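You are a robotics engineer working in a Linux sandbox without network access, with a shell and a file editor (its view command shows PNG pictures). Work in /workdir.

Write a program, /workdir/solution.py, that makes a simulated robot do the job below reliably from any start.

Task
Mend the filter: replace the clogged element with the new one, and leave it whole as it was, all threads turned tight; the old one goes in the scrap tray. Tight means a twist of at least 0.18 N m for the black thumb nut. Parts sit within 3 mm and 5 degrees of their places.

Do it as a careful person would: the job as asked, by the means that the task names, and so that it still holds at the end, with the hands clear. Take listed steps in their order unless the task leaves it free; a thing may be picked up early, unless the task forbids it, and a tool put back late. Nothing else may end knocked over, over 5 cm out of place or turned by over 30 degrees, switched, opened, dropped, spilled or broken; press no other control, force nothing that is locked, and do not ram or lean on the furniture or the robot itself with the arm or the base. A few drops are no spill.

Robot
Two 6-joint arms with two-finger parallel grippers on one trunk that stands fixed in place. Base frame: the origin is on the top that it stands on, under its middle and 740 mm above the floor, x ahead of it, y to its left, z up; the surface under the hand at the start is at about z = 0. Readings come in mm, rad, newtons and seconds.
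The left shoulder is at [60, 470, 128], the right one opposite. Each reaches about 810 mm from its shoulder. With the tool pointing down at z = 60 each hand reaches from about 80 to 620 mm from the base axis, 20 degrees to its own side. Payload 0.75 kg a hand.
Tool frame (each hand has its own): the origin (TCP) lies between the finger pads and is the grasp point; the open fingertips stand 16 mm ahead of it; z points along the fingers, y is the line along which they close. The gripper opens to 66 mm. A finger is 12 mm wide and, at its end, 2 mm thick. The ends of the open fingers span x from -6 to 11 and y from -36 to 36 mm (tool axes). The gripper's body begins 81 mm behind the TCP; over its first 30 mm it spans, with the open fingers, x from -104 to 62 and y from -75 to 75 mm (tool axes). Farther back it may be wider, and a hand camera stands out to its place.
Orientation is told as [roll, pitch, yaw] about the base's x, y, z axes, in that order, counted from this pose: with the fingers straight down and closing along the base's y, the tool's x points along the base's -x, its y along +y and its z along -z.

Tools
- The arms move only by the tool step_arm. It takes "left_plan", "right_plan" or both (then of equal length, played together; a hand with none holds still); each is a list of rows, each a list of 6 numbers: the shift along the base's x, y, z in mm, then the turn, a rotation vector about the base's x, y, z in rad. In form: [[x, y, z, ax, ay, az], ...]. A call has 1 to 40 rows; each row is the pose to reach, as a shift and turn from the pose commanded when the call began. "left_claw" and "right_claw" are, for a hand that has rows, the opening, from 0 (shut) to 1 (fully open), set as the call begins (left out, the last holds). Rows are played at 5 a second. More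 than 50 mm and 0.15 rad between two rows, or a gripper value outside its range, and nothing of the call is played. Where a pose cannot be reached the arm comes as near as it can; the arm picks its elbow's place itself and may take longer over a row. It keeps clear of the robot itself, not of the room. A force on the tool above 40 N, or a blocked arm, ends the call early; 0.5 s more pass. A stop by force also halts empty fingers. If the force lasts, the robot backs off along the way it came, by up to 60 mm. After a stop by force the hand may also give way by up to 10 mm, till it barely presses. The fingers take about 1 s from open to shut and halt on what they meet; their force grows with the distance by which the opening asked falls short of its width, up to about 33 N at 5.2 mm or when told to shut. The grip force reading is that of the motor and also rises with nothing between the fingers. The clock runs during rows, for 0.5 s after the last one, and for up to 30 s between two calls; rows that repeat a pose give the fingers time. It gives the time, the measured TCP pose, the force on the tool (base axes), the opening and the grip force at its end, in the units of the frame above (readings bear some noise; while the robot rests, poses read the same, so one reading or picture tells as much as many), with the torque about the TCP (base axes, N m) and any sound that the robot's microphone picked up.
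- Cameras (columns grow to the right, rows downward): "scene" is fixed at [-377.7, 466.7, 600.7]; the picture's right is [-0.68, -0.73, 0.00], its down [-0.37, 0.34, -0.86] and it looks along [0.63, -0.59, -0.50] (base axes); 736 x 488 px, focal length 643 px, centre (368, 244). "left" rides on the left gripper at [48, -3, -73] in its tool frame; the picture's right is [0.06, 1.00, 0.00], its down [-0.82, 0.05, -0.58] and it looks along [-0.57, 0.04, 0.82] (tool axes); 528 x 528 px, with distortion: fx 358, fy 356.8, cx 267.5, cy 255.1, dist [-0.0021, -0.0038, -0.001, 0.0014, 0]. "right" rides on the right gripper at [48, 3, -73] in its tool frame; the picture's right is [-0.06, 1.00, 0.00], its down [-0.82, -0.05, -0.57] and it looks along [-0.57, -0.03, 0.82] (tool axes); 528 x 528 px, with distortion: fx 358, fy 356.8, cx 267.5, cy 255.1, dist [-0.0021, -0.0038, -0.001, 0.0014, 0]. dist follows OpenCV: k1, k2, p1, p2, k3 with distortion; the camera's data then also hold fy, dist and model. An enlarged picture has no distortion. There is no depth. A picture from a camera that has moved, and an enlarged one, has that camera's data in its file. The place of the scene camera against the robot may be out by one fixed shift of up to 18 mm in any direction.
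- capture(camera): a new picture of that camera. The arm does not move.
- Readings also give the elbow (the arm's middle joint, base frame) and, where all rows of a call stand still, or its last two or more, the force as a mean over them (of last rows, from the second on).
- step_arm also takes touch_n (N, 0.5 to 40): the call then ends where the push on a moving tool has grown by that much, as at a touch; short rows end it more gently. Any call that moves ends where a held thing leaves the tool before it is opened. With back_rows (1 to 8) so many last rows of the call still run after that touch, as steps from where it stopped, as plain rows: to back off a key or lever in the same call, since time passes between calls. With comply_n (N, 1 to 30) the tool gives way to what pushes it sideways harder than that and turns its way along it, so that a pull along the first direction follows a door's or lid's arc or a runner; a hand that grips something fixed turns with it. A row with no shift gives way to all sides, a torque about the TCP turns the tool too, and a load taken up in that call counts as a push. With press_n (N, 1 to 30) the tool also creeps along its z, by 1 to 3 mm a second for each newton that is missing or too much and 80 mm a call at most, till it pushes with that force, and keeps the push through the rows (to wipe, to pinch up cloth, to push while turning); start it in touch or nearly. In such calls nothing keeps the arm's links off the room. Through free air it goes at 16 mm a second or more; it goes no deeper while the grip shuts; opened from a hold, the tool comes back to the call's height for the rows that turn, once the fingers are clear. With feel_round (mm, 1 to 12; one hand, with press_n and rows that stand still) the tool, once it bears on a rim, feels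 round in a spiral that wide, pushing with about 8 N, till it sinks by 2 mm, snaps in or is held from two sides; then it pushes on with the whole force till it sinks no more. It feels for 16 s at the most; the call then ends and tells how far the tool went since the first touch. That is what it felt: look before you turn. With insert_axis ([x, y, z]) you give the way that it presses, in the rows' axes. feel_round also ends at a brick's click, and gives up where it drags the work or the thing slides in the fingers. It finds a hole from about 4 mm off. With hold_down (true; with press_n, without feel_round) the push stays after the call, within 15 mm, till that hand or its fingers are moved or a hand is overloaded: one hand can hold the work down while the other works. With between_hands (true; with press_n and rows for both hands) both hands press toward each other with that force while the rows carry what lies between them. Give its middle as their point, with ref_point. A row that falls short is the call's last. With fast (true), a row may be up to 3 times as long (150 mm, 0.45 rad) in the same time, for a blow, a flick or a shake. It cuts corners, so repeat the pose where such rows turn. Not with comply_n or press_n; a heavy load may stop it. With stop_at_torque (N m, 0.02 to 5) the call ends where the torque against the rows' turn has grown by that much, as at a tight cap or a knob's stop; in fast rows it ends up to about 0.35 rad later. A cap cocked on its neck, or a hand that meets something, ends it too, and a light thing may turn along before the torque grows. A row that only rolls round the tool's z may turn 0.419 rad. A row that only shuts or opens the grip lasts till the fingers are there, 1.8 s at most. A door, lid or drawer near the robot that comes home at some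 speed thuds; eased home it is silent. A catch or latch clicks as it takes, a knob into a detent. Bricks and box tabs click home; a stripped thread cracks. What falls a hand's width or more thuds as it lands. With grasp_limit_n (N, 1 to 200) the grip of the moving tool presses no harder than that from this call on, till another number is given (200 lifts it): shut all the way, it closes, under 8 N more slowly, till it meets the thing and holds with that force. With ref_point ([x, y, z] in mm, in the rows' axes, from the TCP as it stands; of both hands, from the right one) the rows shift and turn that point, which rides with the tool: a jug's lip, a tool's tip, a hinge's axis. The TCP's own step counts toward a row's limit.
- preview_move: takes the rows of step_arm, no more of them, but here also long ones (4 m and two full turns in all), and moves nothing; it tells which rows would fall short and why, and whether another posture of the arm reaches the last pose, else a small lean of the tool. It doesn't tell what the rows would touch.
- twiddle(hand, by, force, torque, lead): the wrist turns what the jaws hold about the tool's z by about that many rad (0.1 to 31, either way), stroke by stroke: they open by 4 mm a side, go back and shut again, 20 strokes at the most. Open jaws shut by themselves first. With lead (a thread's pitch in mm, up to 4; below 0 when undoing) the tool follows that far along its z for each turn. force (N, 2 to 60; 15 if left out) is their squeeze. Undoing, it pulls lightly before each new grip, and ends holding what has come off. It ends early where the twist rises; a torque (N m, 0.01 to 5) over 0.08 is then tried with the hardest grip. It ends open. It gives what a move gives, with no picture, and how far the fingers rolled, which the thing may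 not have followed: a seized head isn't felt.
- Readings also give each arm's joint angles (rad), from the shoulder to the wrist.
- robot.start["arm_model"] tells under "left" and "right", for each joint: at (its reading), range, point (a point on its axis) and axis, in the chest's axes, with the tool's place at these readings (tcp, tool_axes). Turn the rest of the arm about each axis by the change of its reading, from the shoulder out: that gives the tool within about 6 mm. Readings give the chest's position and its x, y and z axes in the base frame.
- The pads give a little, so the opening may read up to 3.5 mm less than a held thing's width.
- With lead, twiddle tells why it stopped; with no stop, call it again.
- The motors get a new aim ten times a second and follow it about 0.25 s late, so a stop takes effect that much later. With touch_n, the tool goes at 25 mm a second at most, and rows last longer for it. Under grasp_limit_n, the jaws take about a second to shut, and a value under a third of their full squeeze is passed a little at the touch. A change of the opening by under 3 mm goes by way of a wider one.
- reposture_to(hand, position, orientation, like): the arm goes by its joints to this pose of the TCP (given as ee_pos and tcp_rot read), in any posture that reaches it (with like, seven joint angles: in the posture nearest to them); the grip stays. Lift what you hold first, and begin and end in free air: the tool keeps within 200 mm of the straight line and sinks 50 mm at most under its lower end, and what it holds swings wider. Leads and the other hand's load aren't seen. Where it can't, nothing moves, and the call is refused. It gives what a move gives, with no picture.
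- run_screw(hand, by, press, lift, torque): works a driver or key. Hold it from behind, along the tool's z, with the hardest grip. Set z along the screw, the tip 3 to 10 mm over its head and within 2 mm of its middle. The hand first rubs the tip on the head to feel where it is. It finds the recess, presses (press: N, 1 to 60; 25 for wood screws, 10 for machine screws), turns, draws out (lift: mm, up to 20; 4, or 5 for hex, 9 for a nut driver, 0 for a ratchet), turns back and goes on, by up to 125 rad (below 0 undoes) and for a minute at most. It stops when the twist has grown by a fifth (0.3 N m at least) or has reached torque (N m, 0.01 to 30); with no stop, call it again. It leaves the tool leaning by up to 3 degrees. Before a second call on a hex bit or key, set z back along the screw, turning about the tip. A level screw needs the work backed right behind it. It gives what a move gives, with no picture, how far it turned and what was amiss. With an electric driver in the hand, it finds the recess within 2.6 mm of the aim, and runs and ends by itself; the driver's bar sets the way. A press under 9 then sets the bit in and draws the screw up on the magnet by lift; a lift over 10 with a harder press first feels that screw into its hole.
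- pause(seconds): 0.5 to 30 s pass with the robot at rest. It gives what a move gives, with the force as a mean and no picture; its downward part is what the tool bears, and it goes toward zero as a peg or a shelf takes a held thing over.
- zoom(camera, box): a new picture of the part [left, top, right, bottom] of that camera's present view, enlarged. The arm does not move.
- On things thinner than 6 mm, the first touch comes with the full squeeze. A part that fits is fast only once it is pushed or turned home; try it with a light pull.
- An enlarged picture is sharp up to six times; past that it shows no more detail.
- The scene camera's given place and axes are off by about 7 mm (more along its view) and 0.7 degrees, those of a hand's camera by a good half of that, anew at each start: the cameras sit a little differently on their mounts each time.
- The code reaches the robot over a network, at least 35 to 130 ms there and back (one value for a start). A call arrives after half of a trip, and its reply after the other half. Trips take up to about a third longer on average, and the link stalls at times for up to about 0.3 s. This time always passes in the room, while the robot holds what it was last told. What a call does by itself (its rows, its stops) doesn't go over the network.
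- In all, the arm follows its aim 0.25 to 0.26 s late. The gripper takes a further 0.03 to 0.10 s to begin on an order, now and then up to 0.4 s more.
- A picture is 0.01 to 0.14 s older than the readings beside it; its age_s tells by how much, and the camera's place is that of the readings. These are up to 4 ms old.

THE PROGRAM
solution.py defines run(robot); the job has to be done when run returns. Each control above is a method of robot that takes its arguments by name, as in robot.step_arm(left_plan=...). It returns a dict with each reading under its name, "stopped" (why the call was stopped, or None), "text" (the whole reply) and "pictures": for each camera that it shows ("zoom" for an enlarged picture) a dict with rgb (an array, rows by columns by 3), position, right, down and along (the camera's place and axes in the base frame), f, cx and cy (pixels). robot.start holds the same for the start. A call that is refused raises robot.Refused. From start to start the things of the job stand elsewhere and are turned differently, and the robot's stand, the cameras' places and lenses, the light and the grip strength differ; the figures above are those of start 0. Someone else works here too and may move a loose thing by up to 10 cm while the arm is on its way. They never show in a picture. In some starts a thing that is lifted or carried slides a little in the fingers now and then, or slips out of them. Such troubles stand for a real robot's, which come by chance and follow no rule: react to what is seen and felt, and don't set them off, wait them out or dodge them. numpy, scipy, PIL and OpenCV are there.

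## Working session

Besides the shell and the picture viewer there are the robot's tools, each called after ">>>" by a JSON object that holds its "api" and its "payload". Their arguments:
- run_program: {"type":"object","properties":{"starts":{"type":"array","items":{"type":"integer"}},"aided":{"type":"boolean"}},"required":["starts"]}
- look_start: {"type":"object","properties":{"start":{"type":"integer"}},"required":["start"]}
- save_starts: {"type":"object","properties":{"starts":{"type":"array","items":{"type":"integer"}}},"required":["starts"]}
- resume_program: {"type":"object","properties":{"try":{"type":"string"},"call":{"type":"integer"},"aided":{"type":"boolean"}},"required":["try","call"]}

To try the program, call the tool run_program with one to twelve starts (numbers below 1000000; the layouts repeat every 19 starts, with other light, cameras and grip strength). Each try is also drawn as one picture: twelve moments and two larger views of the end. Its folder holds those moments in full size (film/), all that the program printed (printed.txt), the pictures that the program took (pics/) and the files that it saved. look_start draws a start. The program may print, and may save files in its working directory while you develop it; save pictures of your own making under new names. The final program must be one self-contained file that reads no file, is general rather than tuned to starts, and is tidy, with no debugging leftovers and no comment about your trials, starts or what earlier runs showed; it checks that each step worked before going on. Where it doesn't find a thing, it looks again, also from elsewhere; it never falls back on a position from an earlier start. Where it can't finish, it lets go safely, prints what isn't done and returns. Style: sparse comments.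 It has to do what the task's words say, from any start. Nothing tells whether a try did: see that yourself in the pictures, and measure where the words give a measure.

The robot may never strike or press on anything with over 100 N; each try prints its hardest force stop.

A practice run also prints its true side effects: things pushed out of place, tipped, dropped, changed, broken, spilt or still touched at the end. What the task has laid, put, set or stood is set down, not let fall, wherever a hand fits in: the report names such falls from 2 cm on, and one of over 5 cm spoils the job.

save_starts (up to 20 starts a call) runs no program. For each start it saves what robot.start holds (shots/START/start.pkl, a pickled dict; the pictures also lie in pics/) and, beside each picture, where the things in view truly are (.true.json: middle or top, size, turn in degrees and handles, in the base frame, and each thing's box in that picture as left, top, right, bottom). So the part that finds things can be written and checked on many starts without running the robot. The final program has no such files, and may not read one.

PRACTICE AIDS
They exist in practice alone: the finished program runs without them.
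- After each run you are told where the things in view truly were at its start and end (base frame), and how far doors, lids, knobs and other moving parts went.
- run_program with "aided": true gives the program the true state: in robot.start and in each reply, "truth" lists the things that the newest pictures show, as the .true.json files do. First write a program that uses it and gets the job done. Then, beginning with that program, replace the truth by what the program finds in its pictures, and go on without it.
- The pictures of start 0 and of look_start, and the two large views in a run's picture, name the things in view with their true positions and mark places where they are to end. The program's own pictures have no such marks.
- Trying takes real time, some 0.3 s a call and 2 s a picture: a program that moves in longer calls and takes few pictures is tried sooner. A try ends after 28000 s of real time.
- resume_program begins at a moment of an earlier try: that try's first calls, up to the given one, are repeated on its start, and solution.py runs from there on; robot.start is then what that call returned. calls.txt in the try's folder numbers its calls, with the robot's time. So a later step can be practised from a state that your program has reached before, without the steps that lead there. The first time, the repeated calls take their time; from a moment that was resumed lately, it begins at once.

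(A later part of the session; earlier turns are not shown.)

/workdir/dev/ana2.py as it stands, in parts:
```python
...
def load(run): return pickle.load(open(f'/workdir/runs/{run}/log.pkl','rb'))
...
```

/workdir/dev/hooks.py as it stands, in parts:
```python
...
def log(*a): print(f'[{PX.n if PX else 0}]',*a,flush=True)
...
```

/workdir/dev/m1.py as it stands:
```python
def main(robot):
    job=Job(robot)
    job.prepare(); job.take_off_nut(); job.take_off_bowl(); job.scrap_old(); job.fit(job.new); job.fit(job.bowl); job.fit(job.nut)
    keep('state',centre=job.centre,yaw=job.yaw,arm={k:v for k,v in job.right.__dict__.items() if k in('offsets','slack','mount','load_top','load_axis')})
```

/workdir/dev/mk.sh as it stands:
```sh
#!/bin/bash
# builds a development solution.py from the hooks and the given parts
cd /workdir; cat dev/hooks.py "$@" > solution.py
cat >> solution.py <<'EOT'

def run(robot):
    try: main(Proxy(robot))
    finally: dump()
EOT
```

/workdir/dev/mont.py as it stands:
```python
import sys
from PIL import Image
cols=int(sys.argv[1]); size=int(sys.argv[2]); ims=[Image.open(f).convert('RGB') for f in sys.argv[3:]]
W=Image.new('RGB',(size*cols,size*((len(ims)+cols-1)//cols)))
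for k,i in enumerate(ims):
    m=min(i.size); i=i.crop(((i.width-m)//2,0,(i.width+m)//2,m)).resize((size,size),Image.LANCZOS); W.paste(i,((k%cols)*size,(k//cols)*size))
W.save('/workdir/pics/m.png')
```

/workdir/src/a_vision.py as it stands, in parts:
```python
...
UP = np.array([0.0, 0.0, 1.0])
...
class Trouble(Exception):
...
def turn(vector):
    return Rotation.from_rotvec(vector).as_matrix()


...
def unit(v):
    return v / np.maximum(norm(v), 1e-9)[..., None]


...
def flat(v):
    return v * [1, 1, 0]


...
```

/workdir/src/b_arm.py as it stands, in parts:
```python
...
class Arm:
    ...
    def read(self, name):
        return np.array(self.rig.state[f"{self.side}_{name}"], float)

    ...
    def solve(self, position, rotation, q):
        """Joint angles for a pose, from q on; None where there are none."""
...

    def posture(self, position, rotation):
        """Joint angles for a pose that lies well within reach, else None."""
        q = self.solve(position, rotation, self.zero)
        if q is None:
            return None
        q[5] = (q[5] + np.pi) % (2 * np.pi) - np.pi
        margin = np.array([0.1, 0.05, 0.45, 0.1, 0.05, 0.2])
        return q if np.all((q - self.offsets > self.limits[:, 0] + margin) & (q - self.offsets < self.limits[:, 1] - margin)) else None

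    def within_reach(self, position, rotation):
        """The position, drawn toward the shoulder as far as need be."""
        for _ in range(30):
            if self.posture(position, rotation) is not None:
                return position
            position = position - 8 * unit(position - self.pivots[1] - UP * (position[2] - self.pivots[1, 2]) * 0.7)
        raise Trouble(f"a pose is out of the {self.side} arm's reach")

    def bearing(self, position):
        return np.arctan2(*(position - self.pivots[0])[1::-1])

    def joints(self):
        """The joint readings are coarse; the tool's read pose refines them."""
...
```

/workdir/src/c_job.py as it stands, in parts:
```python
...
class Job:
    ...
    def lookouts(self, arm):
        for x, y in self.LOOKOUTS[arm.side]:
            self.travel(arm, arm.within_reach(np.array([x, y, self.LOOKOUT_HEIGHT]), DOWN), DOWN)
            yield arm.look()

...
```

```bash
cd /workdir && cat src/c_job.py
```

```text
def hand_points():
    """Points on the underside of the open hand, in tool axes."""
    points = [[x, y, -81] for x in np.linspace(-104, 62, 9) for y in np.linspace(-75, 75, 8)]
    points += [[x, y, -55] for x in (30, 50, 70) for y in (-22, 0, 22)]
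    for z, xs, ys in ((16, (-3, 11), (33, 37)), (0, (-6, 16), (33, 43)), (-25, (-10, 22), (33, 52)), (-55, (-15, 30), (33, 70))):
        points += [[x, side * y, z] for x in xs for y in ys for side in (-1, 1)]
    return np.array(points, float)


class Table:
    """Which places of the table were seen to be bare (1), covered (-1) or not at all (0)."""
    STEP = 5.0

    def __init__(self):
        self.cells = level_grid(np.array([250.0, 0, 0]), 450, self.STEP)
        self.state = np.zeros(self.cells.shape[:2], int)

    def note(self, view, anew=False):
        colours = view.colours(self.cells, 1.5)
        bare, seen = measure("pale", colours) < -0.9 * (colours.mean(-1) + 15), view.shows(self.cells)
        self.state[seen & ~bare & ((self.state == 0) | anew)] = -1
        self.state[seen & bare] = 1

    def distance(self, point):
        return norm(flat(self.cells - point))

    def room(self):
        return ndimage.distance_transform_edt(~ndimage.binary_opening(self.state < 1, np.ones((2, 2)))) * self.STEP

    def relief(self):
        """Whatever covers the table is taken to rise steeply from its edge."""
        return np.clip(1.4 * self.STEP * (ndimage.distance_transform_edt(self.state < 0) - 1), 0, 265)


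class Job:
    HAND = hand_points()
    LOOKOUTS = {"right": [(240, -40), (130, -40), (120, -200), (250, -200), (130, -340), (260, -340)],
                "left": [(240, 130), (130, 130), (130, 280), (250, 280), (200, 30)]}
    LOOKOUT_HEIGHT = 285.0
    GRIP_POINT = np.array([4.0, 0, 0])

    def __init__(self, robot):
        self.rig, self.table = Rig(robot), Table()
        self.right, self.left = Arm(self.rig, "right"), Arm(self.rig, "left")
        self.nut, self.bowl = Part("thumb nut", *NUT), Part("bowl", *BOWL)
        self.old, self.new = Part("clogged element", *ELEMENT), Part("new element", *ELEMENT, fitted=False)
        self.parts = [self.nut, self.bowl, self.old, self.new]
        self.centre, self.yaw, self.tray = None, 0.0, None

    # Getting about

    def heights(self, spare=None):
        """How high things stand on each place of the table, leaving one part out."""
        heights = self.table.relief()
        if spare is not None and not spare.fitted:
            heights[self.table.distance(spare.top) < 45] = 0
        columns = [(np.zeros(3), 45, 70), (np.zeros(3), 20, 200)]
        if self.centre is not None:
            heights[self.table.distance(self.centre) < 110] = 0
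            columns += [(self.centre, 66, 45), (self.centre, 5, ROD_TIP)]
        if self.tray is not None:
            heights[self.table.distance(self.tray) < 130] = 0
            columns.append((self.tray, 100, 35))
        columns += [(part.top, part.width / 2 + 3, part.top[2]) for part in self.parts if part.top is not None and part is not spare]
        for place, radius, height in columns:
            heights = np.where(self.table.distance(place) < radius, np.maximum(heights, height), heights)
        return heights

    def clearance(self, position, rotation, heights):
        near = (heights > 0) & (self.table.distance(position) < 190)
        gaps = (position + self.HAND @ rotation.T)[:, None] - (self.table.cells[near] + UP * heights[near][:, None])
        gaps[..., 2] = np.maximum(gaps[..., 2], 0)
        return norm(gaps).min(initial=100)

    def travel(self, arm, position, rotation, **options):
        """Goes up as far as the things on the way ask for, across, and down."""
        p, r = arm.pose()
        way, cells = flat(position - p), self.table.cells
        if norm(way) > 15 or norm(turn_of(rotation @ r.T)) > 0.3:
            along = np.clip(dot(cells - p, way) / max(way @ way, 1), 0, 1)
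            aside, heights = norm(flat(cells - p - along[..., None] * way)), self.heights()
            hang = max(16, arm.load.height + arm.load_top[2]) if arm.load else 16
            level = min(max(heights[aside < 45].max(initial=0) + hang + 18, heights[aside < 125].max(initial=0) - 35), 290)
            if p[2] < level - 5:
                arm.go(arm.within_reach(flat(p) + UP * level, r), r, **options)
            if position[2] < level - 5:
                arm.go(arm.within_reach(flat(position) + UP * level, rotation), rotation, **options)
        arm.go(position, rotation, **options)
        if self.rig.state["stopped"]:
            raise Trouble(f"the {arm.side} arm was stopped on its way")

    def rest(self, arm):
        side = np.sign(arm.pivots[0, 1])
        self.travel(arm, np.array([240, side * 350, self.LOOKOUT_HEIGHT]), DOWN, claw=66)

    def lookouts(self, arm):
        for x, y in self.LOOKOUTS[arm.side]:
            self.travel(arm, arm.within_reach(np.array([x, y, self.LOOKOUT_HEIGHT]), DOWN), DOWN)
            yield arm.look()

    # The filter

    def screws(self):
        return self.centre + SCREWS @ turn(UP * self.yaw).T

    def sight_filter(self, arm, mark, slack, swing, least):
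        """The filter's shift and turn about the rod's tip as the hand's camera sees it, or None.

        The screws lie in one plane, so the part that stands highest (the mark) is needed to tell the tilt.
        """
        tip, wide = self.centre + UP * ROD_TIP, slack > 5
        top = self.centre + UP * mark.seat if mark else tip
        view = arm.look(np.vstack([self.screws(), top + UP * 15]), 6 + slack * 0.6)
        pairs = match_screws(screw_spots(view, self.centre, 70 + slack), self.screws(), slack, swing)
        keep('view', name='filter', view=view.__dict__, centre=self.centre, pairs=pairs, truth=self.rig.robot.truth)  #D
        if len(pairs) < least:
            log('   screws', len(pairs))  #D
            return None
        sigma = np.array([20, 20, 20, 0.06, 0.06, 0.06 + swing]) if wide else np.array([0.7, 0.7, 0.7, 0.003, 0.003, 0.004])
        scale = 0.06 + 0.2 * view.pixel_size(self.centre)
        shift, rotation, _ = line_up(view.position, pairs, tip, sigma, scale)
        if mark:
            seen = view.moved(-rotation.T @ shift, rotation.T, tip)
            places = best_places(seen, mark.figure[:1], top, 16 if wide else 3, 1.0)
            found, _, share = refine(seen, mark.edges, places[0][0] if places else top, UP, [2, 2, 0.3, 0.01, 0.01, 0.01], 2)
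            log('   mark', mark.name, found - top, round(share, 2))  #D
            if share < 0.5:
                return None
            pairs.append((top, tip + shift + rotation @ (found - tip)))
        shift, rotation, misfit = line_up(view.position, pairs, tip, sigma, scale)
        log('   filter', len(pairs), shift, np.degrees(turn_of(rotation)), round(misfit, 2))  #D
        return (shift, rotation) if misfit < 1.5 and rotation[2, 2] > 0.98 else None

    def find_filter(self):
        """Finds the filter by its nut and its screws; its upright axis and its foot correct the arm's tilt and height."""
        arm = self.right
        for view in self.lookouts(arm):
            for place, score in best_places(view, self.nut.figure[:1], flat(view.position) + [60, 0, self.nut.seat], 170, 2.5)[:2]:
                log('nut?', place, round(score, 2))  #D
                if score < 0.6 or arm.posture(flat(place) + UP * 210, DOWN) is None:
                    continue
                self.centre, self.yaw = flat(place), 0.0
                arm.go(self.centre + UP * 210, DOWN)
                sight = self.sight_filter(arm, self.nut, 35, np.pi / 2, 3)
                if sight:
                    (shift, rotation), p = sight, arm.pose()[0]
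                    level = onto(rotation[:, 2], UP)
                    foot = p + level @ (self.centre + UP * ROD_TIP + shift - rotation[:, 2] * ROD_TIP - p)
                    arm.correct(-UP * foot[2], level, p)
                    self.centre, self.yaw = flat(foot), turn_of(level @ rotation)[2]
                    for part in (self.nut, self.bowl, self.old):
                        part.top, part.axis = self.centre + UP * part.seat, UP
                    log('filter at', self.centre, np.degrees(self.yaw))  #D
                    return
                self.centre = None
        raise Trouble("the filter was not found")

    def take_bearings(self, arm, mark=None, wide=False):
        """Corrects the arm's pose by the filter."""
        sight = self.sight_filter(arm, mark, *((40, 0.2) if wide else (4, 0.03)), 2)
        if sight:
            shift, rotation = sight
            arm.correct(-rotation.T @ shift, rotation.T, self.centre + UP * ROD_TIP)
        return bool(sight)

    def square_up(self, arm, mark, rotation):
        """Takes the arm's bearings with an empty hand, from another place where the first look fails."""
        for back, height in ((0, 60), (25, 80), (-10, 40)):
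            back += 30 * abs(np.sin(np.arctan2(-rotation[1, 0], -rotation[0, 0]) - self.yaw))
            place = self.centre + UP * (mark.seat + height) + back * unit(flat(rotation[:, 0]))
            self.travel(arm, arm.within_reach(place, rotation), rotation, claw=66)
            if self.take_bearings(arm, mark, wide=True):
                return True
        return False

    # Loose parts

    def spy(self, view, part, near, half):
        """Looks for a part that stands on the table."""
        for top, score in best_places(view, part.figure, flat(near) + UP * part.height, half, np.clip(half / 25, 1.5, 3.0))[:3]:
            if score > 0.6 and norm(flat(top - self.centre)) > 50 and (self.tray is None or part is self.old or norm(flat(top - self.tray)) > 60):
                top, _, share = refine(view, part.edges, top, UP, [3, 3, 2, 0.01, 0.01, 0.01])
                log('   spy', part.name, top, round(score, 2), round(share, 2), truth_of(self, part))  #D
                if share > 0.5:
                    part.top, part.axis, part.fitted = top, UP, False
                    return True
        return False

    def seek(self, arm, part):
        if part.top is not None:
            rotation = pointing_down(arm.bearing(part.top) / 2)
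            self.travel(arm, arm.within_reach(flat(part.top) + UP * 210 - 10 * rotation[:, 0], rotation), rotation, claw=66)
            if self.spy(arm.look(), part, part.top, 120):
                return
        for view in self.lookouts(arm):
            if self.spy(view, part, view.position + [90, 0, 0], 240):
                return
        raise Trouble(f"the {part.name} was not found")

    def extent(self, part, top, axis):
        ring = heading(np.arange(8) * np.pi / 4) @ onto(UP, axis).T * part.width * 0.55
        return np.vstack([top + ring, top - axis * part.height + ring])

    def pinpoint(self, arm, part, slack):
        view = arm.look(self.extent(part, part.top, part.axis), slack + 4)
        keep('view', name='pinpoint', view=view.__dict__, part=part.name, top=part.top, truth=self.rig.robot.truth)  #D
        if not part.fitted:
            return self.spy(view, part, part.top, slack)
        top, _, share = refine(view, part.edges, part.top, UP, [1.5, 1.5, 1, 0.01, 0.01, 0.01])
        log('   pinpoint', part.name, top - self.centre, round(share, 2), truth_of(self, part))  #D
        part.top = top if share > 0.5 else part.top
        return share > 0.5

    def grip_position(self, part, rotation):
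        return part.top - part.grip_depth * part.axis - rotation @ self.GRIP_POINT

    def best_rotation(self, arm, places, spare=None):
        """The hand's rotation that reaches all the places and keeps clear of things at the first."""
        heights, bearing, best = self.heights(spare), arm.bearing(places[0]), (-np.inf, None)
        for lean in np.arange(0, 0.7, 0.1):
            for yaw in bearing + (np.arange(-8, 9) * np.pi / 12 if lean == 0 else np.array([-0.3, 0, 0.3])):
                rotation = pointing_down(yaw, lean)
                score = min(self.clearance(places[0], rotation, heights), 25) - 30 * lean - 2 * abs(yaw - (self.yaw if arm is self.right else bearing))
                if score > best[0] and all(arm.posture(place, rotation) is not None for place in places):
                    best = score, rotation
        if best[1] is None:
            raise Trouble(f"a place is out of the {arm.side} arm's reach")
        return best[1]

    def pick(self, arm, part, rotation=None):
        for _ in range(4):
            if not part.fitted:
                self.seek(arm, part)
                grip = part.top - UP * part.grip_depth
                rotation = self.best_rotation(arm, [grip, grip + UP * 60], part)
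            hover = UP * (part.grip_depth + 32)
            self.travel(arm, self.grip_position(part, rotation) + hover, rotation, claw=66)
            if not self.pinpoint(arm, part, 20):
                part.fitted = False
                continue
            arm.settle(self.grip_position(part, rotation) + hover, rotation, 1.2, 6)
            if not arm.go(self.grip_position(part, rotation) + UP * 2, rotation, pace=10, touch_n=20) and self.pinpoint(arm, part, 8):
                arm.settle(self.grip_position(part, rotation), rotation, 0.8)
                if self.grasp(arm, part):
                    return
            arm.claw(66)
            arm.rise(hover[2])
        raise Trouble(f"the {part.name} could not be gripped")

    def grasp(self, arm, part):
        arm.claw(0)
        log('grasp', part.name, arm.read("opening"))  #D
        if abs(arm.read("opening") - part.width + 1) > 4:
            return False
        p, r = arm.pose()
        arm.load, arm.load_top, arm.load_axis = part, (part.top - p) @ r * [1, 0, 1], part.axis @ r
        return True

    def lift(self, arm):
        """Lifts the gripped part straight off the rod or the table."""
        part = arm.load
        height = ROD_TIP + 14 - (part.top[2] - part.height) if part.fitted else 25
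        on_rod, part.fitted, part.top = part.fitted, False, None
        p, r = arm.pose()
        if arm.go(p + UP * height, r, pace=8 if on_rod else 12):
            raise Trouble(f"the {part.name} is stuck")

    def measure_load(self, arm):
        """Measures how the held part sits in the fingers."""
        part, (p, r) = arm.load, arm.pose()
        top, axis = p + r @ arm.load_top, r @ arm.load_axis
        view = arm.look(self.extent(part, top, axis), 8)
        keep('view', name='load', view=view.__dict__, part=part.name, top=top, axis=axis, truth=self.rig.robot.truth)  #D
        top, axis, share = refine(view, part.edges, top, axis, [3, 3, 3, 0.05, 0.05, 0.05])
        log('   load', part.name, (top - p) @ r, np.degrees(axis @ r)[:2], round(share, 2), 'world', top - axis * part.height / 2, truth_of(self, part))  #D
        if share > 0.55:
            arm.load_top, arm.load_axis = (top - p) @ r, axis @ r
        return share > 0.55

    def pose_for(self, arm, foot, rotation):
        """The hand's pose, near the rotation, that holds the part upright with its foot at the place."""
        rotation = onto(rotation @ arm.load_axis, UP) @ rotation
        return foot + UP * arm.load.height - rotation @ arm.load_top, rotation

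    def release(self, arm):
        part, (p, r) = arm.load, arm.pose()
        part.top, part.axis, arm.load = p + r @ arm.load_top, UP, None
        arm.claw(min(66, part.width + 16))
        arm.rise(part.grip_depth + 32, pace=15)

    def set_down(self, arm, foot, rotation):
        self.travel(arm, *self.pose_for(arm, foot + UP * 35, rotation))
        self.measure_load(arm)
        arm.go(*self.pose_for(arm, foot + UP * 10, rotation), pace=10)
        touched = arm.go(*self.pose_for(arm, foot - UP * 14, rotation), pace=2.5, touch_n=8)
        log('   down', touched, arm.pose()[0] - self.pose_for(arm, foot, rotation)[0])  #D
        self.release(arm)

    def free_spot(self, arm, part):
        """A bare place near the filter where the hand has room to set the part down and to take it again."""
        room, heights, cells = self.table.room(), self.heights(), self.table.cells
        room = np.minimum(room, ndimage.distance_transform_edt(heights == 0) * Table.STEP) - part.width / 2
        merit = np.minimum(room, 55) - 0.08 * self.table.distance(self.centre) - 0.03 * self.table.distance(arm.pivots[0])
        merit[(self.table.distance(self.centre) < 125) | (self.table.distance(arm.pivots[0]) < 220) | (cells[..., 0] < 90) | (room < 15)] = -np.inf
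        for _ in range(12):
            index = np.unravel_index(merit.argmax(), merit.shape)
            spot, grip = cells[index], cells[index] + UP * (part.height - part.grip_depth)
            if merit[index] == -np.inf:
                break
            if arm.posture(spot + UP * 200, DOWN) is not None:
                rotation = self.best_rotation(arm, [grip])
                log('   spot', spot, room[index], self.clearance(grip, rotation, heights))  #D
                if self.clearance(grip, rotation, heights) > 12:
                    return spot, rotation
            merit[self.table.distance(spot) < 30] = -np.inf
        raise Trouble(f"there is no room to set the {part.name} down")

    def park(self, arm):
        self.set_down(arm, *self.free_spot(arm, arm.load))

    # The tray

    def spy_tray(self, view, arm):
        cells = self.table.cells + UP * 28
        colours, seen = view.colours(cells, 1.0), view.shows(cells)
        if arm.load:
            p, r = arm.pose()
            hull = cv2.convexHull(view.project(self.extent(arm.load, p + r @ arm.load_top, r @ arm.load_axis)).astype(np.float32))
            seen &= np.array([cv2.pointPolygonTest(hull, pixel, True) < -4 for pixel in view.project(cells).reshape(-1, 2).tolist()]).reshape(seen.shape)
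        vote = seen * np.where(measure("orange", colours) > 0.6 * (colours.mean(-1) + 15), 1, -1).astype(np.float32)
        grid, scores = level_grid(np.zeros(3), 110, Table.STEP), []
        for angle in np.arange(12) * np.pi / 12:
            inside = np.all(abs(grid @ turn(UP * angle))[..., :2] < [65, 80], -1)
            scores.append(cv2.filter2D(vote, -1, (inside / inside.sum()).astype(np.float32)))
        score = np.max(scores, 0)
        keep('view', name='tray', view=view.__dict__, truth=self.rig.robot.truth)  #D
        log('   tray', cells[score > score.max() - 0.01].mean(0), score.max().round(2), [t.get('top') for t in self.rig.robot.truth if 'tray' in t['name']])  #D
        if score.max() > 0.35:
            self.tray = flat(cells[score > score.max() - 0.01].mean(0))
        return score.max() > 0.35

    def find_tray(self, arm):
        if not any(self.spy_tray(view, arm) for view in self.lookouts(arm)):
            raise Trouble("the scrap tray was not found")

    def scrap(self, arm, rotation):
        for _ in range(4):
            place = self.tray
            self.travel(arm, *self.pose_for(arm, place + UP * 125, rotation))
            if not self.spy_tray(arm.look(), arm):
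                self.find_tray(arm)
            elif norm(self.tray - place) < 25:
                return self.set_down(arm, self.tray + UP * 4, rotation)
        raise Trouble("the scrap tray does not stay in its place")

    # On the rod

    def put_on(self, arm):
        part, rotation = arm.load, pointing_down(self.yaw)
        self.travel(arm, *self.pose_for(arm, self.centre + UP * (ROD_TIP + 18), rotation))
        self.take_bearings(arm)
        self.measure_load(arm)
        mouth = part.height - 3 if part is self.bowl else 0
        point = arm.load_top - arm.load_axis * (part.height - mouth)
        if mouth:
            arm.settle(*self.pose_for(arm, self.centre + UP * (ROD_TIP + 8), rotation), 1.5, 5, point)
        foot = self.centre + UP * (ROD_TIP - mouth)
        arm.go(*self.pose_for(arm, foot + UP * 4, rotation), pace=8)
        arm.settle(*self.pose_for(arm, foot + UP * 3, rotation), 0.45, 1.8, point)
        trail(self, arm, 'aimed', point)  #D
        seat = self.centre + UP * (part.seat - part.height)
        if part is self.nut:
            return self.start_thread(arm, rotation)
        stopped = arm.go(*self.pose_for(arm, foot - UP * 9, rotation), pace=2, touch_n=10)
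        trail(self, arm, f'entered {stopped}', point)  #D
        stopped = arm.go(*self.pose_for(arm, seat - UP * 8, rotation), pace=4, touch_n=14)
        trail(self, arm, f'seated {stopped}', point)  #D
        self.release(arm)
        part.fitted, part.top = True, self.centre + UP * part.seat
        self.pinpoint(arm, part, 4)

    def start_thread(self, arm, rotation):
        pass

    def grip_nut(self, arm):
        rotation = arm.pose()[1]
        rotation = onto(rotation[:, 2], -UP) @ rotation
        arm.settle(self.nut.top - rotation @ [1.0, 0, 0], rotation, 0.7, 1.5)
        return self.grasp(arm, self.nut)

    def undo_nut(self):
        arm, nut, rotation = self.right, self.nut, pointing_down(self.yaw)
        if not self.square_up(arm, nut, rotation):
            raise Trouble("the nut was not seen on the filter")
        arm.settle(nut.top + UP * 25, rotation, 1.5, 6)
        arm.go(nut.top + UP * 2, rotation, pace=10, claw=46)
        for stroke in range(14):
            arm.roll(2.6 - arm.joints()[5])
            if not self.grip_nut(arm):
                raise Trouble("the nut could not be gripped")
            trail(self, arm, 'gripped')  #D
            arm.roll(-5.2)
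            trail(self, arm, 'turned')  #D
            nut.top = self.centre + UP * min(nut.top[2] + 5.2 / (2 * np.pi), ROD_TIP + nut.height - 1)
            if stroke >= 6:
                start = arm.pose()[0]
                stopped = arm.rise(12, pace=2.5, touch_n=12)
                trail(self, arm, f'pulled {stopped}')  #D
                if arm.pose()[0][2] > start[2] + 6:
                    return
            arm.load = None
            arm.claw(46)
        raise Trouble("the nut does not come off")

    def prepare(self):
        for arm in (self.left, self.right):
            self.rest(arm)
            if not arm.measure_mount():
                arm.go(arm.pose()[0] - [80, 0, 0])
                arm.measure_mount()
        self.find_filter()
        for view in itertools.islice(self.lookouts(self.right), 5):
            self.table.note(view)
            keep('view', name='survey', view=view.__dict__, truth=self.rig.robot.truth)  #D
            if self.new.top is None:
                self.spy(view, self.new, view.position + [90, 0, 0], 240)

    def take_off_nut(self):
        self.undo_nut()
        self.lift(self.right)
        self.park(self.right)

    def take_off_bowl(self):
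        self.pick(self.right, self.bowl, pointing_down(self.yaw))
        self.lift(self.right)
        self.park(self.right)

    def scrap_old(self):
        arm = self.left
        self.rest(self.right)
        self.find_tray(arm)
        rotation = self.best_rotation(arm, [self.centre + UP * 97, self.centre + UP * 205, self.tray + UP * 180], self.old)
        if not self.square_up(arm, self.old, rotation):
            raise Trouble("the clogged element was not seen on the filter")
        self.pick(arm, self.old, rotation)
        self.lift(arm)
        self.scrap(arm, rotation)
        self.rest(arm)

    def fit(self, part):
        self.pick(self.right, part)
        self.lift(self.right)
        self.put_on(self.right)
```

View /workdir/start0/pics/000_scene.png

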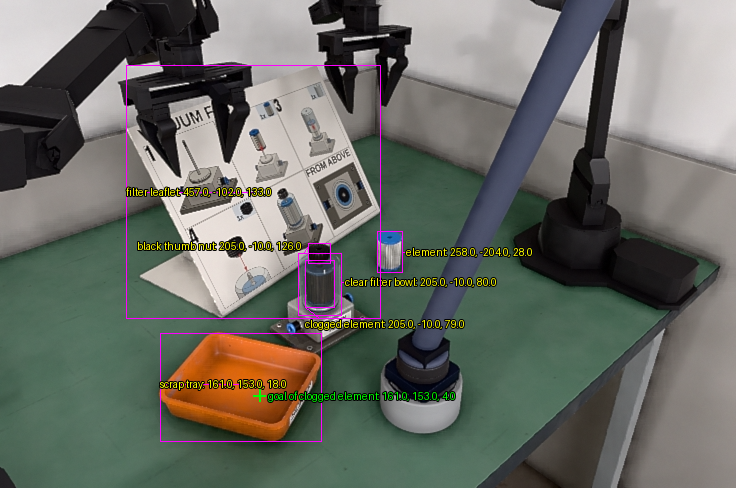

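```bash
cd /workdir && ls runs runs/011_start0 runs/011_start0/* | head -80; cat runs/011_start0/printed.txt | tail -40; cat dev/ana2.py; python -c "
import pickle
s=pickle.load(open('shots/0/start.pkl','rb'))
print(s.keys()); print(s['arm_model']['right'])
"; cat shots/0/pics/*scene.true.json | head -c 3000
```

```text
runs/011_start0/calls.txt
runs/011_start0/film.png
runs/011_start0/log.pkl
runs/011_start0/printed.txt
runs/011_start0/solution.py

runs:
002_start0
003_start0
003_start3
003_start6
004_start0
005_start0
006_start0
006_start16
006_start3
006_start6
007_start0
008_start0
009_start0
010_start0
011_start0

runs/011_start0:
calls.txt
film
film.png
log.pkl
pics
printed.txt
solution.py

runs/011_start0/film:
00_0s.png
01_0s.png
02_7s.png
03_7s.png
04_7s.png
05_13s.png
06_13s.png
07_20s.png
08_20s.png
09_20s.png
10_25s.png
11_25s.png

runs/011_start0/pics:
000_left.json
000_left.png
000_right.json
000_right.png
000_scene.json
000_scene.png
002_left.json
002_left.png
005_right.json
005_right.png
007_right.json
007_right.png
010_zoom.json
010_zoom.png
012_right.json
012_right.png
014_right.json
014_right.png
017_right.json
017_right.png
019_right.json
019_right.png
[2] mount left [-1.33 -1.22 -1.35] 0.99
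[4] mount right [ 1.12  4.3  -5.04] 0.77
[6] nut? [215.9  -20.25 135.  ] 1.0
[8]    mark thumb nut [-0.4   0.29  0.04] 0.81
[8]    filter 5 [-1.46  4.06 -2.84] [-2.8  -3.06  2.57] 0.02
[8] filter at [209.54 -11.9   -0.  ] 2.573857652595082
[10]    spy new element [ 269.87 -203.51   57.72] 0.99 0.96 [('T', [258.0, -204.0, 28.0], 0, 82.0)]
[17] >> step_arm {} -> stopped in row 11 (right hand): the arm was blocked (upper arm on something outside); the commanded pose is now the measured one ['the right upper arm leant on something, up to 50 N', 'hardest press of base, trunk or arm so far: 48 N', 'stops so far: 1', 'stopped in row 11 (right hand): the arm was blocked (upper arm on something outside); the commanded pose is now the measured one']
Traceback (most recent call last):
  File "solution.py", line 1010, in run
    try: main(Proxy(robot))
         ~~~~^^^^^^^^^^^^^^
  File "solution.py", line 1006, in main
    job.prepare(); job.take_off_nut(); job.take_off_bowl(); job.scrap_old(); job.fit(job.new); job.fit(job.bowl); job.fit(job.nut)
    ~~~~~~~~~~~^^
  File "solution.py", line 972, in prepare
    for view in itertools.islice(self.lookouts(self.right), 5):
                ~~~~~~~~~~~~~~~~^^^^^^^^^^^^^^^^^^^^^^^^^^^^^^
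  File "solution.py", line 648, in lookouts
    self.travel(arm, arm.within_reach(np.array([x, y, self.LOOKOUT_HEIGHT]), DOWN), DOWN)
    ~~~~~~~~~~~^^^^^^^^^^^^^^^^^^^^^^^^^^^^^^^^^^^^^^^^^^^^^^^^^^^^^^^^^^^^^^^^^^^^^^^^^^
  File "solution.py", line 640, in travel
    raise Trouble(f"the {arm.side} arm was stopped on its way")
<run_path>.Trouble: the right arm was stopped on its way
import pickle,sys,time,numpy as np
from PIL import Image
np.set_printoptions(suppress=True,linewidth=200,precision=2)
def log(*a): print(*a)
def keep(*a,**k): pass
exec(open('/workdir/src/a_vision.py').read())
def load(run): return pickle.load(open(f'/workdir/runs/{run}/log.pkl','rb'))
def named(run): return {k['name']:k for t,k in load(run) if t=='view' and 'name' in k}
def oldview(k):
    d=k['view']; return View(d['picture'],d['position']+UP*2,d['axes'],(k['pose'][0]+UP*2,k['pose'][1],float(k['opening'])))
def circle(c,r,n=60):
    return c+r*heading(np.linspace(0,2*np.pi,n,endpoint=False))
def overlay(v,ptsets,box=None,size=520,gamma=.7,dot=16):
    if box is None:
        P=v.project(np.vstack(ptsets)); m=(P.min(0)+P.max(0))/2; h=(P.max(0)-P.min(0)).max()/2+12
    else: m,h=np.array(box[:2]),box[2]
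    s=size/(2*h); M=np.array([[s,0,-s*(m[0]-h-.5)-.5],[0,s,-s*(m[1]-h-.5)-.5]])
    im=cv2.warpAffine((255*(v.picture['rgb']/255.)**gamma).astype(np.uint8),M,(size,size),flags=cv2.INTER_CUBIC)
    for k,p in enumerate(ptsets):
        for u in np.clip((v.project(p)-m+h)*s-.5,-9999,9999): cv2.circle(im,(int(u[0]*16),int(u[1]*16)),dot,[(255,0,0),(255,255,0),(0,255,255),(255,0,255),(0,255,0)][k%5],-1,cv2.LINE_AA,4)
    return im
def label(im,t): cv2.putText(im,t,(4,16),0,.5,(0,0,0),3,cv2.LINE_AA); cv2.putText(im,t,(4,16),0,.5,(255,255,255),1,cv2.LINE_AA); return im
def save(ims,cols,out='/workdir/pics/m.png'):
    ims=list(ims)
    while len(ims)%cols: ims.append(ims[0]*0)
    Image.fromarray(np.vstack([np.hstack(ims[i:i+cols]) for i in range(0,len(ims),cols)])).save(out)
def showfit(v,part,top,axis,size=520,text=''):
    P,Nn,G,w=trace(v,part.edges,top,axis,1.5)
    M=np.vstack([outline(v.position,top,axis,*e[:4],18)[0] for e in part.edges])
    return label(overlay(v,[M,P+Nn*G[:,None]],size=size,dot=14),text)
dict_keys(['stopped', 'text', 't', 'left_ee_pos', 'left_tcp_rot', 'left_ft_force', 'left_moment', 'left_opening', 'left_gripper_force', 'left_joint angles', 'left_elbow', 'right_ee_pos', 'right_tcp_rot', 'right_ft_force', 'right_moment', 'right_opening', 'right_gripper_force', 'right_joint angles', 'right_elbow', 'chest position', 'chest axes', 'pictures', 'arm_model'])
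{'at': [0.86865, 0.07505, 0.0, 1.28893, -0.00017, 1.79263, 0.86324], 'range': [[-3.05433, 3.05433], [-1.81514, 1.22173], [0.0, 0.0], [0.03491, 3.10669], [-3.05433, 3.05433], [-1.8326, 2.19911], [-3.05433, 3.05433]], 'point': [[60.0, -470.0, -48.0], [60.0, -470.0, 0.0], [60.0, -470.0, 0.0], [112.9, -407.5, 294.7], [239.3, -258.1, 335.8], [302.5, -183.4, 356.4], [301.5, -184.6, 251.6]], 'axis': [[0.0, 0.0, 1.0], [-0.7634, 0.6459, 0.0], [0.0, 0.0, 0.0], [-0.7634, 0.6459, 0.0], [0.6321, 0.7471, 0.2055], [-0.7634, 0.646, -0.0002], [-0.0095, -0.0116, -0.9999]], 'slides': [False, False, False, False, False, False, False], 'tcp': [300.7, -185.7, 156.6], 'tool_axes': [[-1.0, -0.0045, 0.0088], [-0.0046, 0.9999, -0.0115], [-0.0087, -0.0116, -0.9999]]}
{"time_s": 0.0, "things": [{"name": "element", "centre": [258.0, -204.0, 28.0], "size": [39.0, 39.0, 56.0], "yaw": 82.0, "tilt": 0, "foot_top_z": [0.0, 56.0], "box": [377, 231, 402, 272]}, {"name": "clear filter bowl", "centre": [205.0, -10.0, 80.0], "size": [57.0, 57.0, 72.0], "yaw": -90.0, "tilt": 0, "foot_top_z": [44.0, 116.0], "box": [298, 253, 341, 315]}, {"name": "black thumb nut", "centre": [205.0, -10.0, 126.0], "size": [29.0, 29.0, 19.0], "yaw": -90.0, "tilt": 0, "foot_top_z": [116.0, 135.0], "box": [308, 243, 330, 263]}, {"name": "clogged element", "centre": [205.0, -10.0, 79.0], "size": [39.0, 39.0, 56.0], "yaw": -90.0, "tilt": 0, "foot_top_z": [51.0, 107.0], "box": [305, 260, 334, 307]}, {"name": "scrap tray", "top": [161.0, 153.0, 4.0], "size": [114.0, 144.0], "yaw": -62.0}, {"name": "filter leaflet", "centre": [457.0, -102.0, 133.0], "size": [420.0, 193.0, 265.0], "yaw": -79.0, "tilt": 0, "foot_top_z": [0.0, 265.0], "box": [126, 65, 380, 318]}, {"name": "scrap tray", "centre": [161.0, 153.0, 18.0], "size": [130.0, 160.0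, 35.0], "yaw": -62.0, "tilt": 0, "foot_top_z": [0.0, 35.0], "box": [160, 333, 321, 441]}]}
```

```bash
cd /workdir && python dev/mont.py 2 700 runs/011_start0/film/09_20s.png runs/011_start0/film/11_25s.png; python - <<'E'
import pickle,numpy as np
L=pickle.load(open('/workdir/runs/011_start0/log.pkl','rb'))
for t,k in L:
    if t=='step_arm': r=k['res']; print(k['n'],r['t'],r['right_ee_pos'],r['right_joint angles'],r['right_elbow'],r['left_joint angles'],r['left_elbow'],r['right_ft_force'])
print(L[-1][1]['res']['text'])
E
```

```text
1 3.6 [300.7, -185.5, 284.8] [0.869, 0.075, 0.0, 1.288, 0.0, 1.792, 0.864] [111.2, -404.1, 421.8] [0.578, -0.459, 0.0, 1.805, 0.005, 1.784, 0.579] [-4.9, 514.2, 424.2] [-1.0, -0.9, -0.6]
3 6.7 [240.1, -351.2, 290.4] [0.583, -0.456, 0.0, 1.803, 0.002, 1.785, 0.585] [-5.6, -512.6, 424.5] [0.578, -0.461, 0.0, 1.806, 0.007, 1.784, 0.579] [-9.2, 515.2, 421.7] [3.5, 2.6, 2.6]
5 11.4 [240.3, -38.7, 275.8] [1.175, 0.473, 0.0, 0.731, 0.0, 1.948, 1.176] [131.8, -292.8, 367.2] [0.578, -0.461, 0.0, 1.808, 0.007, 1.784, 0.579] [-9.2, 515.2, 421.7] [-4.8, -12.3, -9.0]
7 13.2 [213.9, -23.2, 210.8] [1.239, 0.417, 0.0, 1.044, 0.0, 1.688, 1.232] [114.0, -303.9, 378.2] [0.578, -0.461, 0.0, 1.808, 0.007, 1.784, 0.579] [-9.2, 515.2, 421.7] [5.4, 13.9, 4.4]
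9 15.1 [237.0, -37.9, 283.1] [1.208, 0.501, 0.0, 0.658, -0.066, 2.005, 1.201] [129.7, -286.4, 363.7] [0.578, -0.463, 0.0, 1.808, 0.007, 1.784, 0.578] [-9.2, 515.2, 421.7] [-4.8, -11.8, -7.0]
11 17.4 [132.6, -39.4, 285.6] [1.435, 0.34, 0.0, 0.911, -0.072, 1.911, 1.422] [80.5, -316.1, 387.8] [0.578, -0.463, 0.0, 1.808, 0.007, 1.785, 0.578] [-9.2, 515.2, 421.7] [2.7, 13.5, 7.8]
13 20.1 [125.6, -201.0, 294.2] [1.382, -0.246, 0.0, 1.616, -0.072, 1.782, 1.381] [57.3, -482.4, 433.8] [0.578, -0.463, 0.0, 1.808, 0.007, 1.785, 0.578] [-7.7, 513.3, 424.9] [0.6, 6.2, 3.3]
15 22.3 [253.1, -204.5, 284.3] [0.979, -0.066, 0.0, 1.463, -0.061, 1.78, 0.976] [82.6, -438.1, 433.3] [0.578, -0.463, 0.0, 1.808, 0.007, 1.785, 0.578] [-7.7, 513.3, 424.9] [-4.0, -5.2, -4.8]
17 25.0 [154.8, -324.2, 293.7] [1.059, -0.574, 0.0, 1.873, -0.058, 1.855, 1.049] [4.8, -568.3, 412.6] [0.578, -0.463, 0.0, 1.808, 0.007, 1.785, 0.578] [-7.7, 513.3, 424.9] [0.1, -1.7, -4.7]
t: 25.0
left_ee_pos: [238.6, 352.0, 290.2]
left_tcp_rot: [-0.012, -0.005, 0.0]
left_ft_force: [0.8, -1.5, 1.5]
left_moment: [0.1, 0.06, 0.04]
left_opening: 65.9
left_gripper_force: 0.1
left_joint angles: [0.578, -0.463, 0.0, 1.808, 0.007, 1.785, 0.578]
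left_elbow: [-7.7, 513.3, 424.9]
right_ee_pos: [154.8, -324.2, 293.7]
right_tcp_rot: [-0.039, -0.043, -0.007]
right_ft_force: [0.1, -1.7, -4.7]
right_moment: [0.23, -0.05, 0.01]
right_opening: 65.9
right_gripper_force: 0.1
right_joint angles: [1.059, -0.574, 0.0, 1.873, -0.058, 1.855, 1.049]
right_elbow: [4.8, -568.3, 412.6]
right joints allow a turn about the tool's z of: [1.92, -4.014]
the right upper arm leant on something, up to 50 N
chest position: [-0.1, 0.0, 128.0]
chest axes: [[1.0, -0.0001, 0.0], [0.0001, 1.0, 0.0], [0.0, 0.0, 1.0]]
hardest press of base, trunk or arm so far: 48 N
stops so far: 1
stopped in row 11 (right hand): the arm was blocked (upper arm on something outside); the commanded pose is now the measured one
```

View /workdir/pics/m.png

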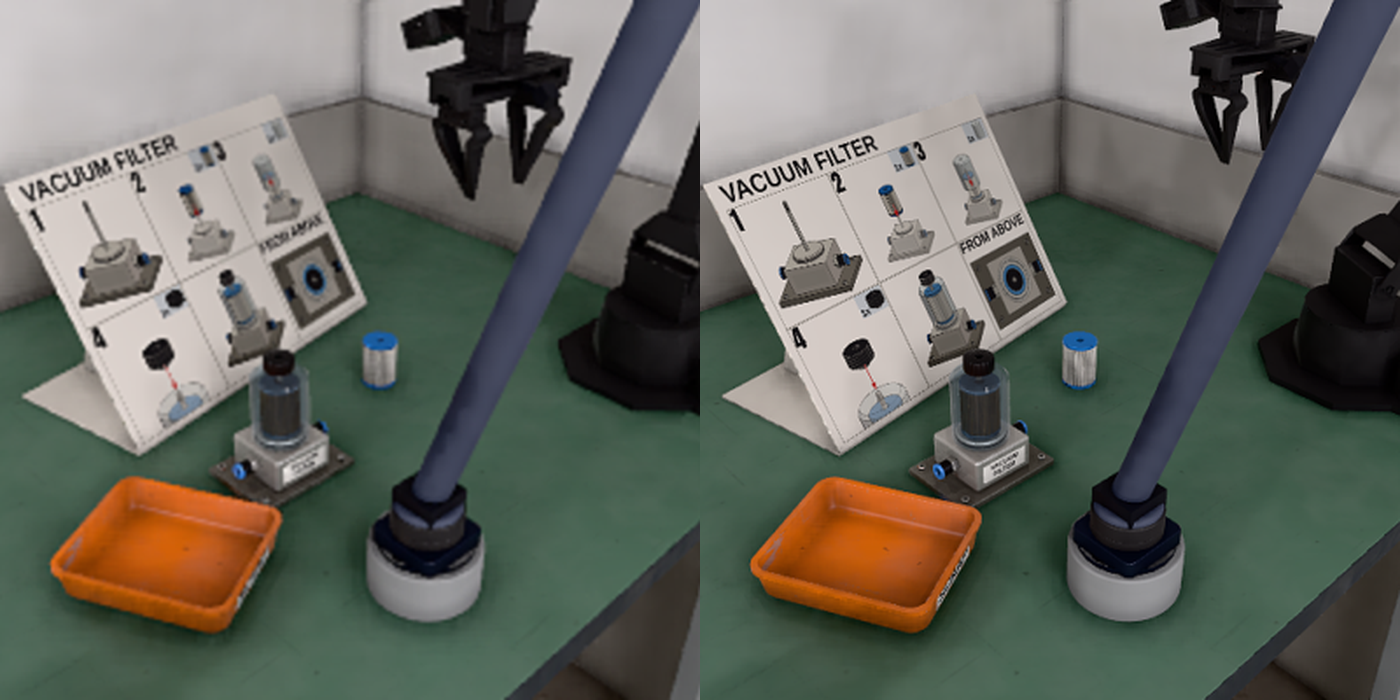

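```bash
cd /workdir && python - <<'E'
import re
p='src/b_arm.py'; s=open(p).read()
old=s[s.index("    def posture(self"):s.index("    def bearing(self")]
new='''    def posture(self, position, rotation):
        """Joint angles for a pose that lies well within reach and keeps the elbow off the side wall, else None."""
        q = self.solve(position, rotation, self.zero)
        if q is None:
            return None
        q[5] = (q[5] + np.pi) % (2 * np.pi) - np.pi
        shoulder, upper = turn(self.axes[:2] * (q - self.zero)[:2, None])
        outward = (shoulder @ upper @ (self.pivots[2] - self.pivots[1]))[1] * np.sign(self.pivots[0, 1])
        room = np.minimum(q - self.offsets - self.limits[:, 0], self.limits[:, 1] - q + self.offsets)
        return q if outward < 55 and np.all(room > [0.1, 0.05, 0.45, 0.1, 0.05, 0.2]) else None

    def within_reach(self, position, rotation):
        """The position, drawn toward the middle of the arm's reach as far as need be."""
        for _ in range(30):
            if self.posture(position, rotation) is not None:
                return position
            spoke = position - self.pivots[1]
            position = position + 8 * unit(350 * unit(flat(spoke)) - flat(spoke) - 0.3 * UP * spoke[2])
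        raise Trouble(f"a pose is out of the {self.side} arm's reach")

'''
s=s.replace(old,new); open(p,'w').write(s)
p='src/c_job.py'; s=open(p).read()
s=s.replace('''{"right": [(240, -40), (130, -40), (120, -200), (250, -200), (130, -340), (260, -340)],
                "left": [(240, 130), (130, 130), (130, 280), (250, 280), (200, 30)]}''','''{"right": [(240, -40), (130, -40), (70, -190), (200, -200), (270, -330)],
                "left": [(240, 130), (70, 190), (250, 290), (200, 30)]}''')
s=s.replace("np.array([240, side * 350,","np.array([260, side * 350,")
s=s.replace("itertools.islice(self.lookouts(self.right), 5)","self.lookouts(self.right)")
open(p,'w').write(s)
E
dev/mk.sh src/a_vision.py src/b_arm.py src/c_job.py dev/m1.py
```

```text
(no output)
```

>>> {"api": "run_program", "payload": {"starts": [0], "aided": true}}

```text
start 0: the program crashed; ended at 327 s after 199 calls; force stops 0; side effects: none; picture: runs/012_start0/film.png
truly, at the start (base frame, mm): element middle [258.0, -204.0, 28.0], turned 82.0 degrees; clear filter bowl middle [205.0, -10.0, 80.0], turned -90.0 degrees; black thumb nut middle [205.0, -10.0, 126.0], turned -90.0 degrees; clogged element middle [205.0, -10.0, 79.0], turned -90.0 degrees; scrap tray top [161.0, 153.0, 4.0], turned -62.0 degrees; filter leaflet middle [457.0, -102.0, 133.0], turned -79.0 degrees; scrap tray middle [161.0, 153.0, 18.0], turned -62.0 degrees
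truly, at the end (base frame, mm): element middle [205.0, -11.0, 79.0], turned 78.0 degrees; clear filter bowl middle [109.0, -287.0, 36.0], turned -87.0 degrees; black thumb nut middle [167.0, -139.0, 10.0], turned 177.0 degrees; clogged element middle [163.0, 148.0, 32.0], turned -90.0 degrees; scrap tray top [161.0, 152.0, 4.0], turned -62.0 degrees; scrap tray middle [161.0, 152.0, 18.0], turned -62.0 degrees; filter leaflet middle [457.0, -102.0, 133.0], turned -79.0 degrees
167.0], 1, 77.0)]
[174]       settle [-1.23 -1.9  -0.45] [0.49 0.23 0.1 ]
[175]       settle [-0.3  -0.97  0.08] [ 0.62 -0.03  0.53]
[176]       settle [0.19 0.04 0.51] [ 0.74 -0.08  0.52]
[176]    aimed [ -0.19  -0.04 125.89] tilt [-0.16 -0.63] q5 1.21 F [ 4.  14.2  2.8] [-0.11 -0.04 -0.01] 38.9 [('T', [205.0, -10.0, 154.0], 1, 76.0)] t 289.1
[177]    entered None [ -0.61  -1.55 114.74] tilt [-0.11 -0.2 ] q5 1.2 F [ 4.3 13.7  2.8] [-0.16  0.03 -0.06] 38.9 [('T', [204.0, -11.0, 143.0], 0, 77.0)] t 291.4
[178] >> step_arm {'touch_n': 14} -> stopped in row 26 (right hand): the force on the tool changed by as much as was asked; the commanded pose now lies on the row's line, as far along as the tool got ["stopped in row 26 (right hand): the force on the tool changed by as much as was asked; the commanded pose now lies on the row's line, as far along as the tool got"]
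[178]    seated stopped in row 26 (right hand): the force on the tool changed by as much as was asked; the commanded pose now lies on the row's line, as far along as the tool got [-0.43 -2.   52.29] tilt [-0.08  0.52] q5 1.2 F [-2.6 -5.6 -3.2] [ 0.43 -0.04 -0.02] 38.9 [('T', [205.0, -11.0, 80.0], 0, 77.0)] t 297.5
[181]    pinpoint new element [ -0.87  -1.49 106.91] 0.94 [('T', [205.0, -11.0, 79.0], 0, 78.0)]
[188]    spy bowl [ 108.44 -216.08   74.5 ] 0.78 0.97 [('T', [96.0, -217.0, 36.0], 0, -86.0)]
[199]    spy bowl [ 116.54 -284.41   70.34] 0.68 0.97 [('T', [109.0, -287.0, 36.0], 0, -87.0)]
Traceback (most recent call last):
  File "solution.py", line 1013, in run
    try: main(Proxy(robot))
         ~~~~^^^^^^^^^^^^^^
  File "solution.py", line 1009, in main
    job.prepare(); job.take_off_nut(); job.take_off_bowl(); job.scrap_old(); job.fit(job.new); job.fit(job.bowl); job.fit(job.nut)
                                                                                               ~~~~~~~^^^^^^^^^^
  File "solution.py", line 1004, in fit
    self.pick(self.right, part)
    ~~~~~~~~~^^^^^^^^^^^^^^^^^^
  File "solution.py", line 788, in pick
    rotation = self.best_rotation(arm, [grip, grip + UP * 60], part)
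  File "solution.py", line 780, in best_rotation
    raise Trouble(f"a place is out of the {arm.side} arm's reach")
<run_path>.Trouble: a place is out of the right arm's reach
```

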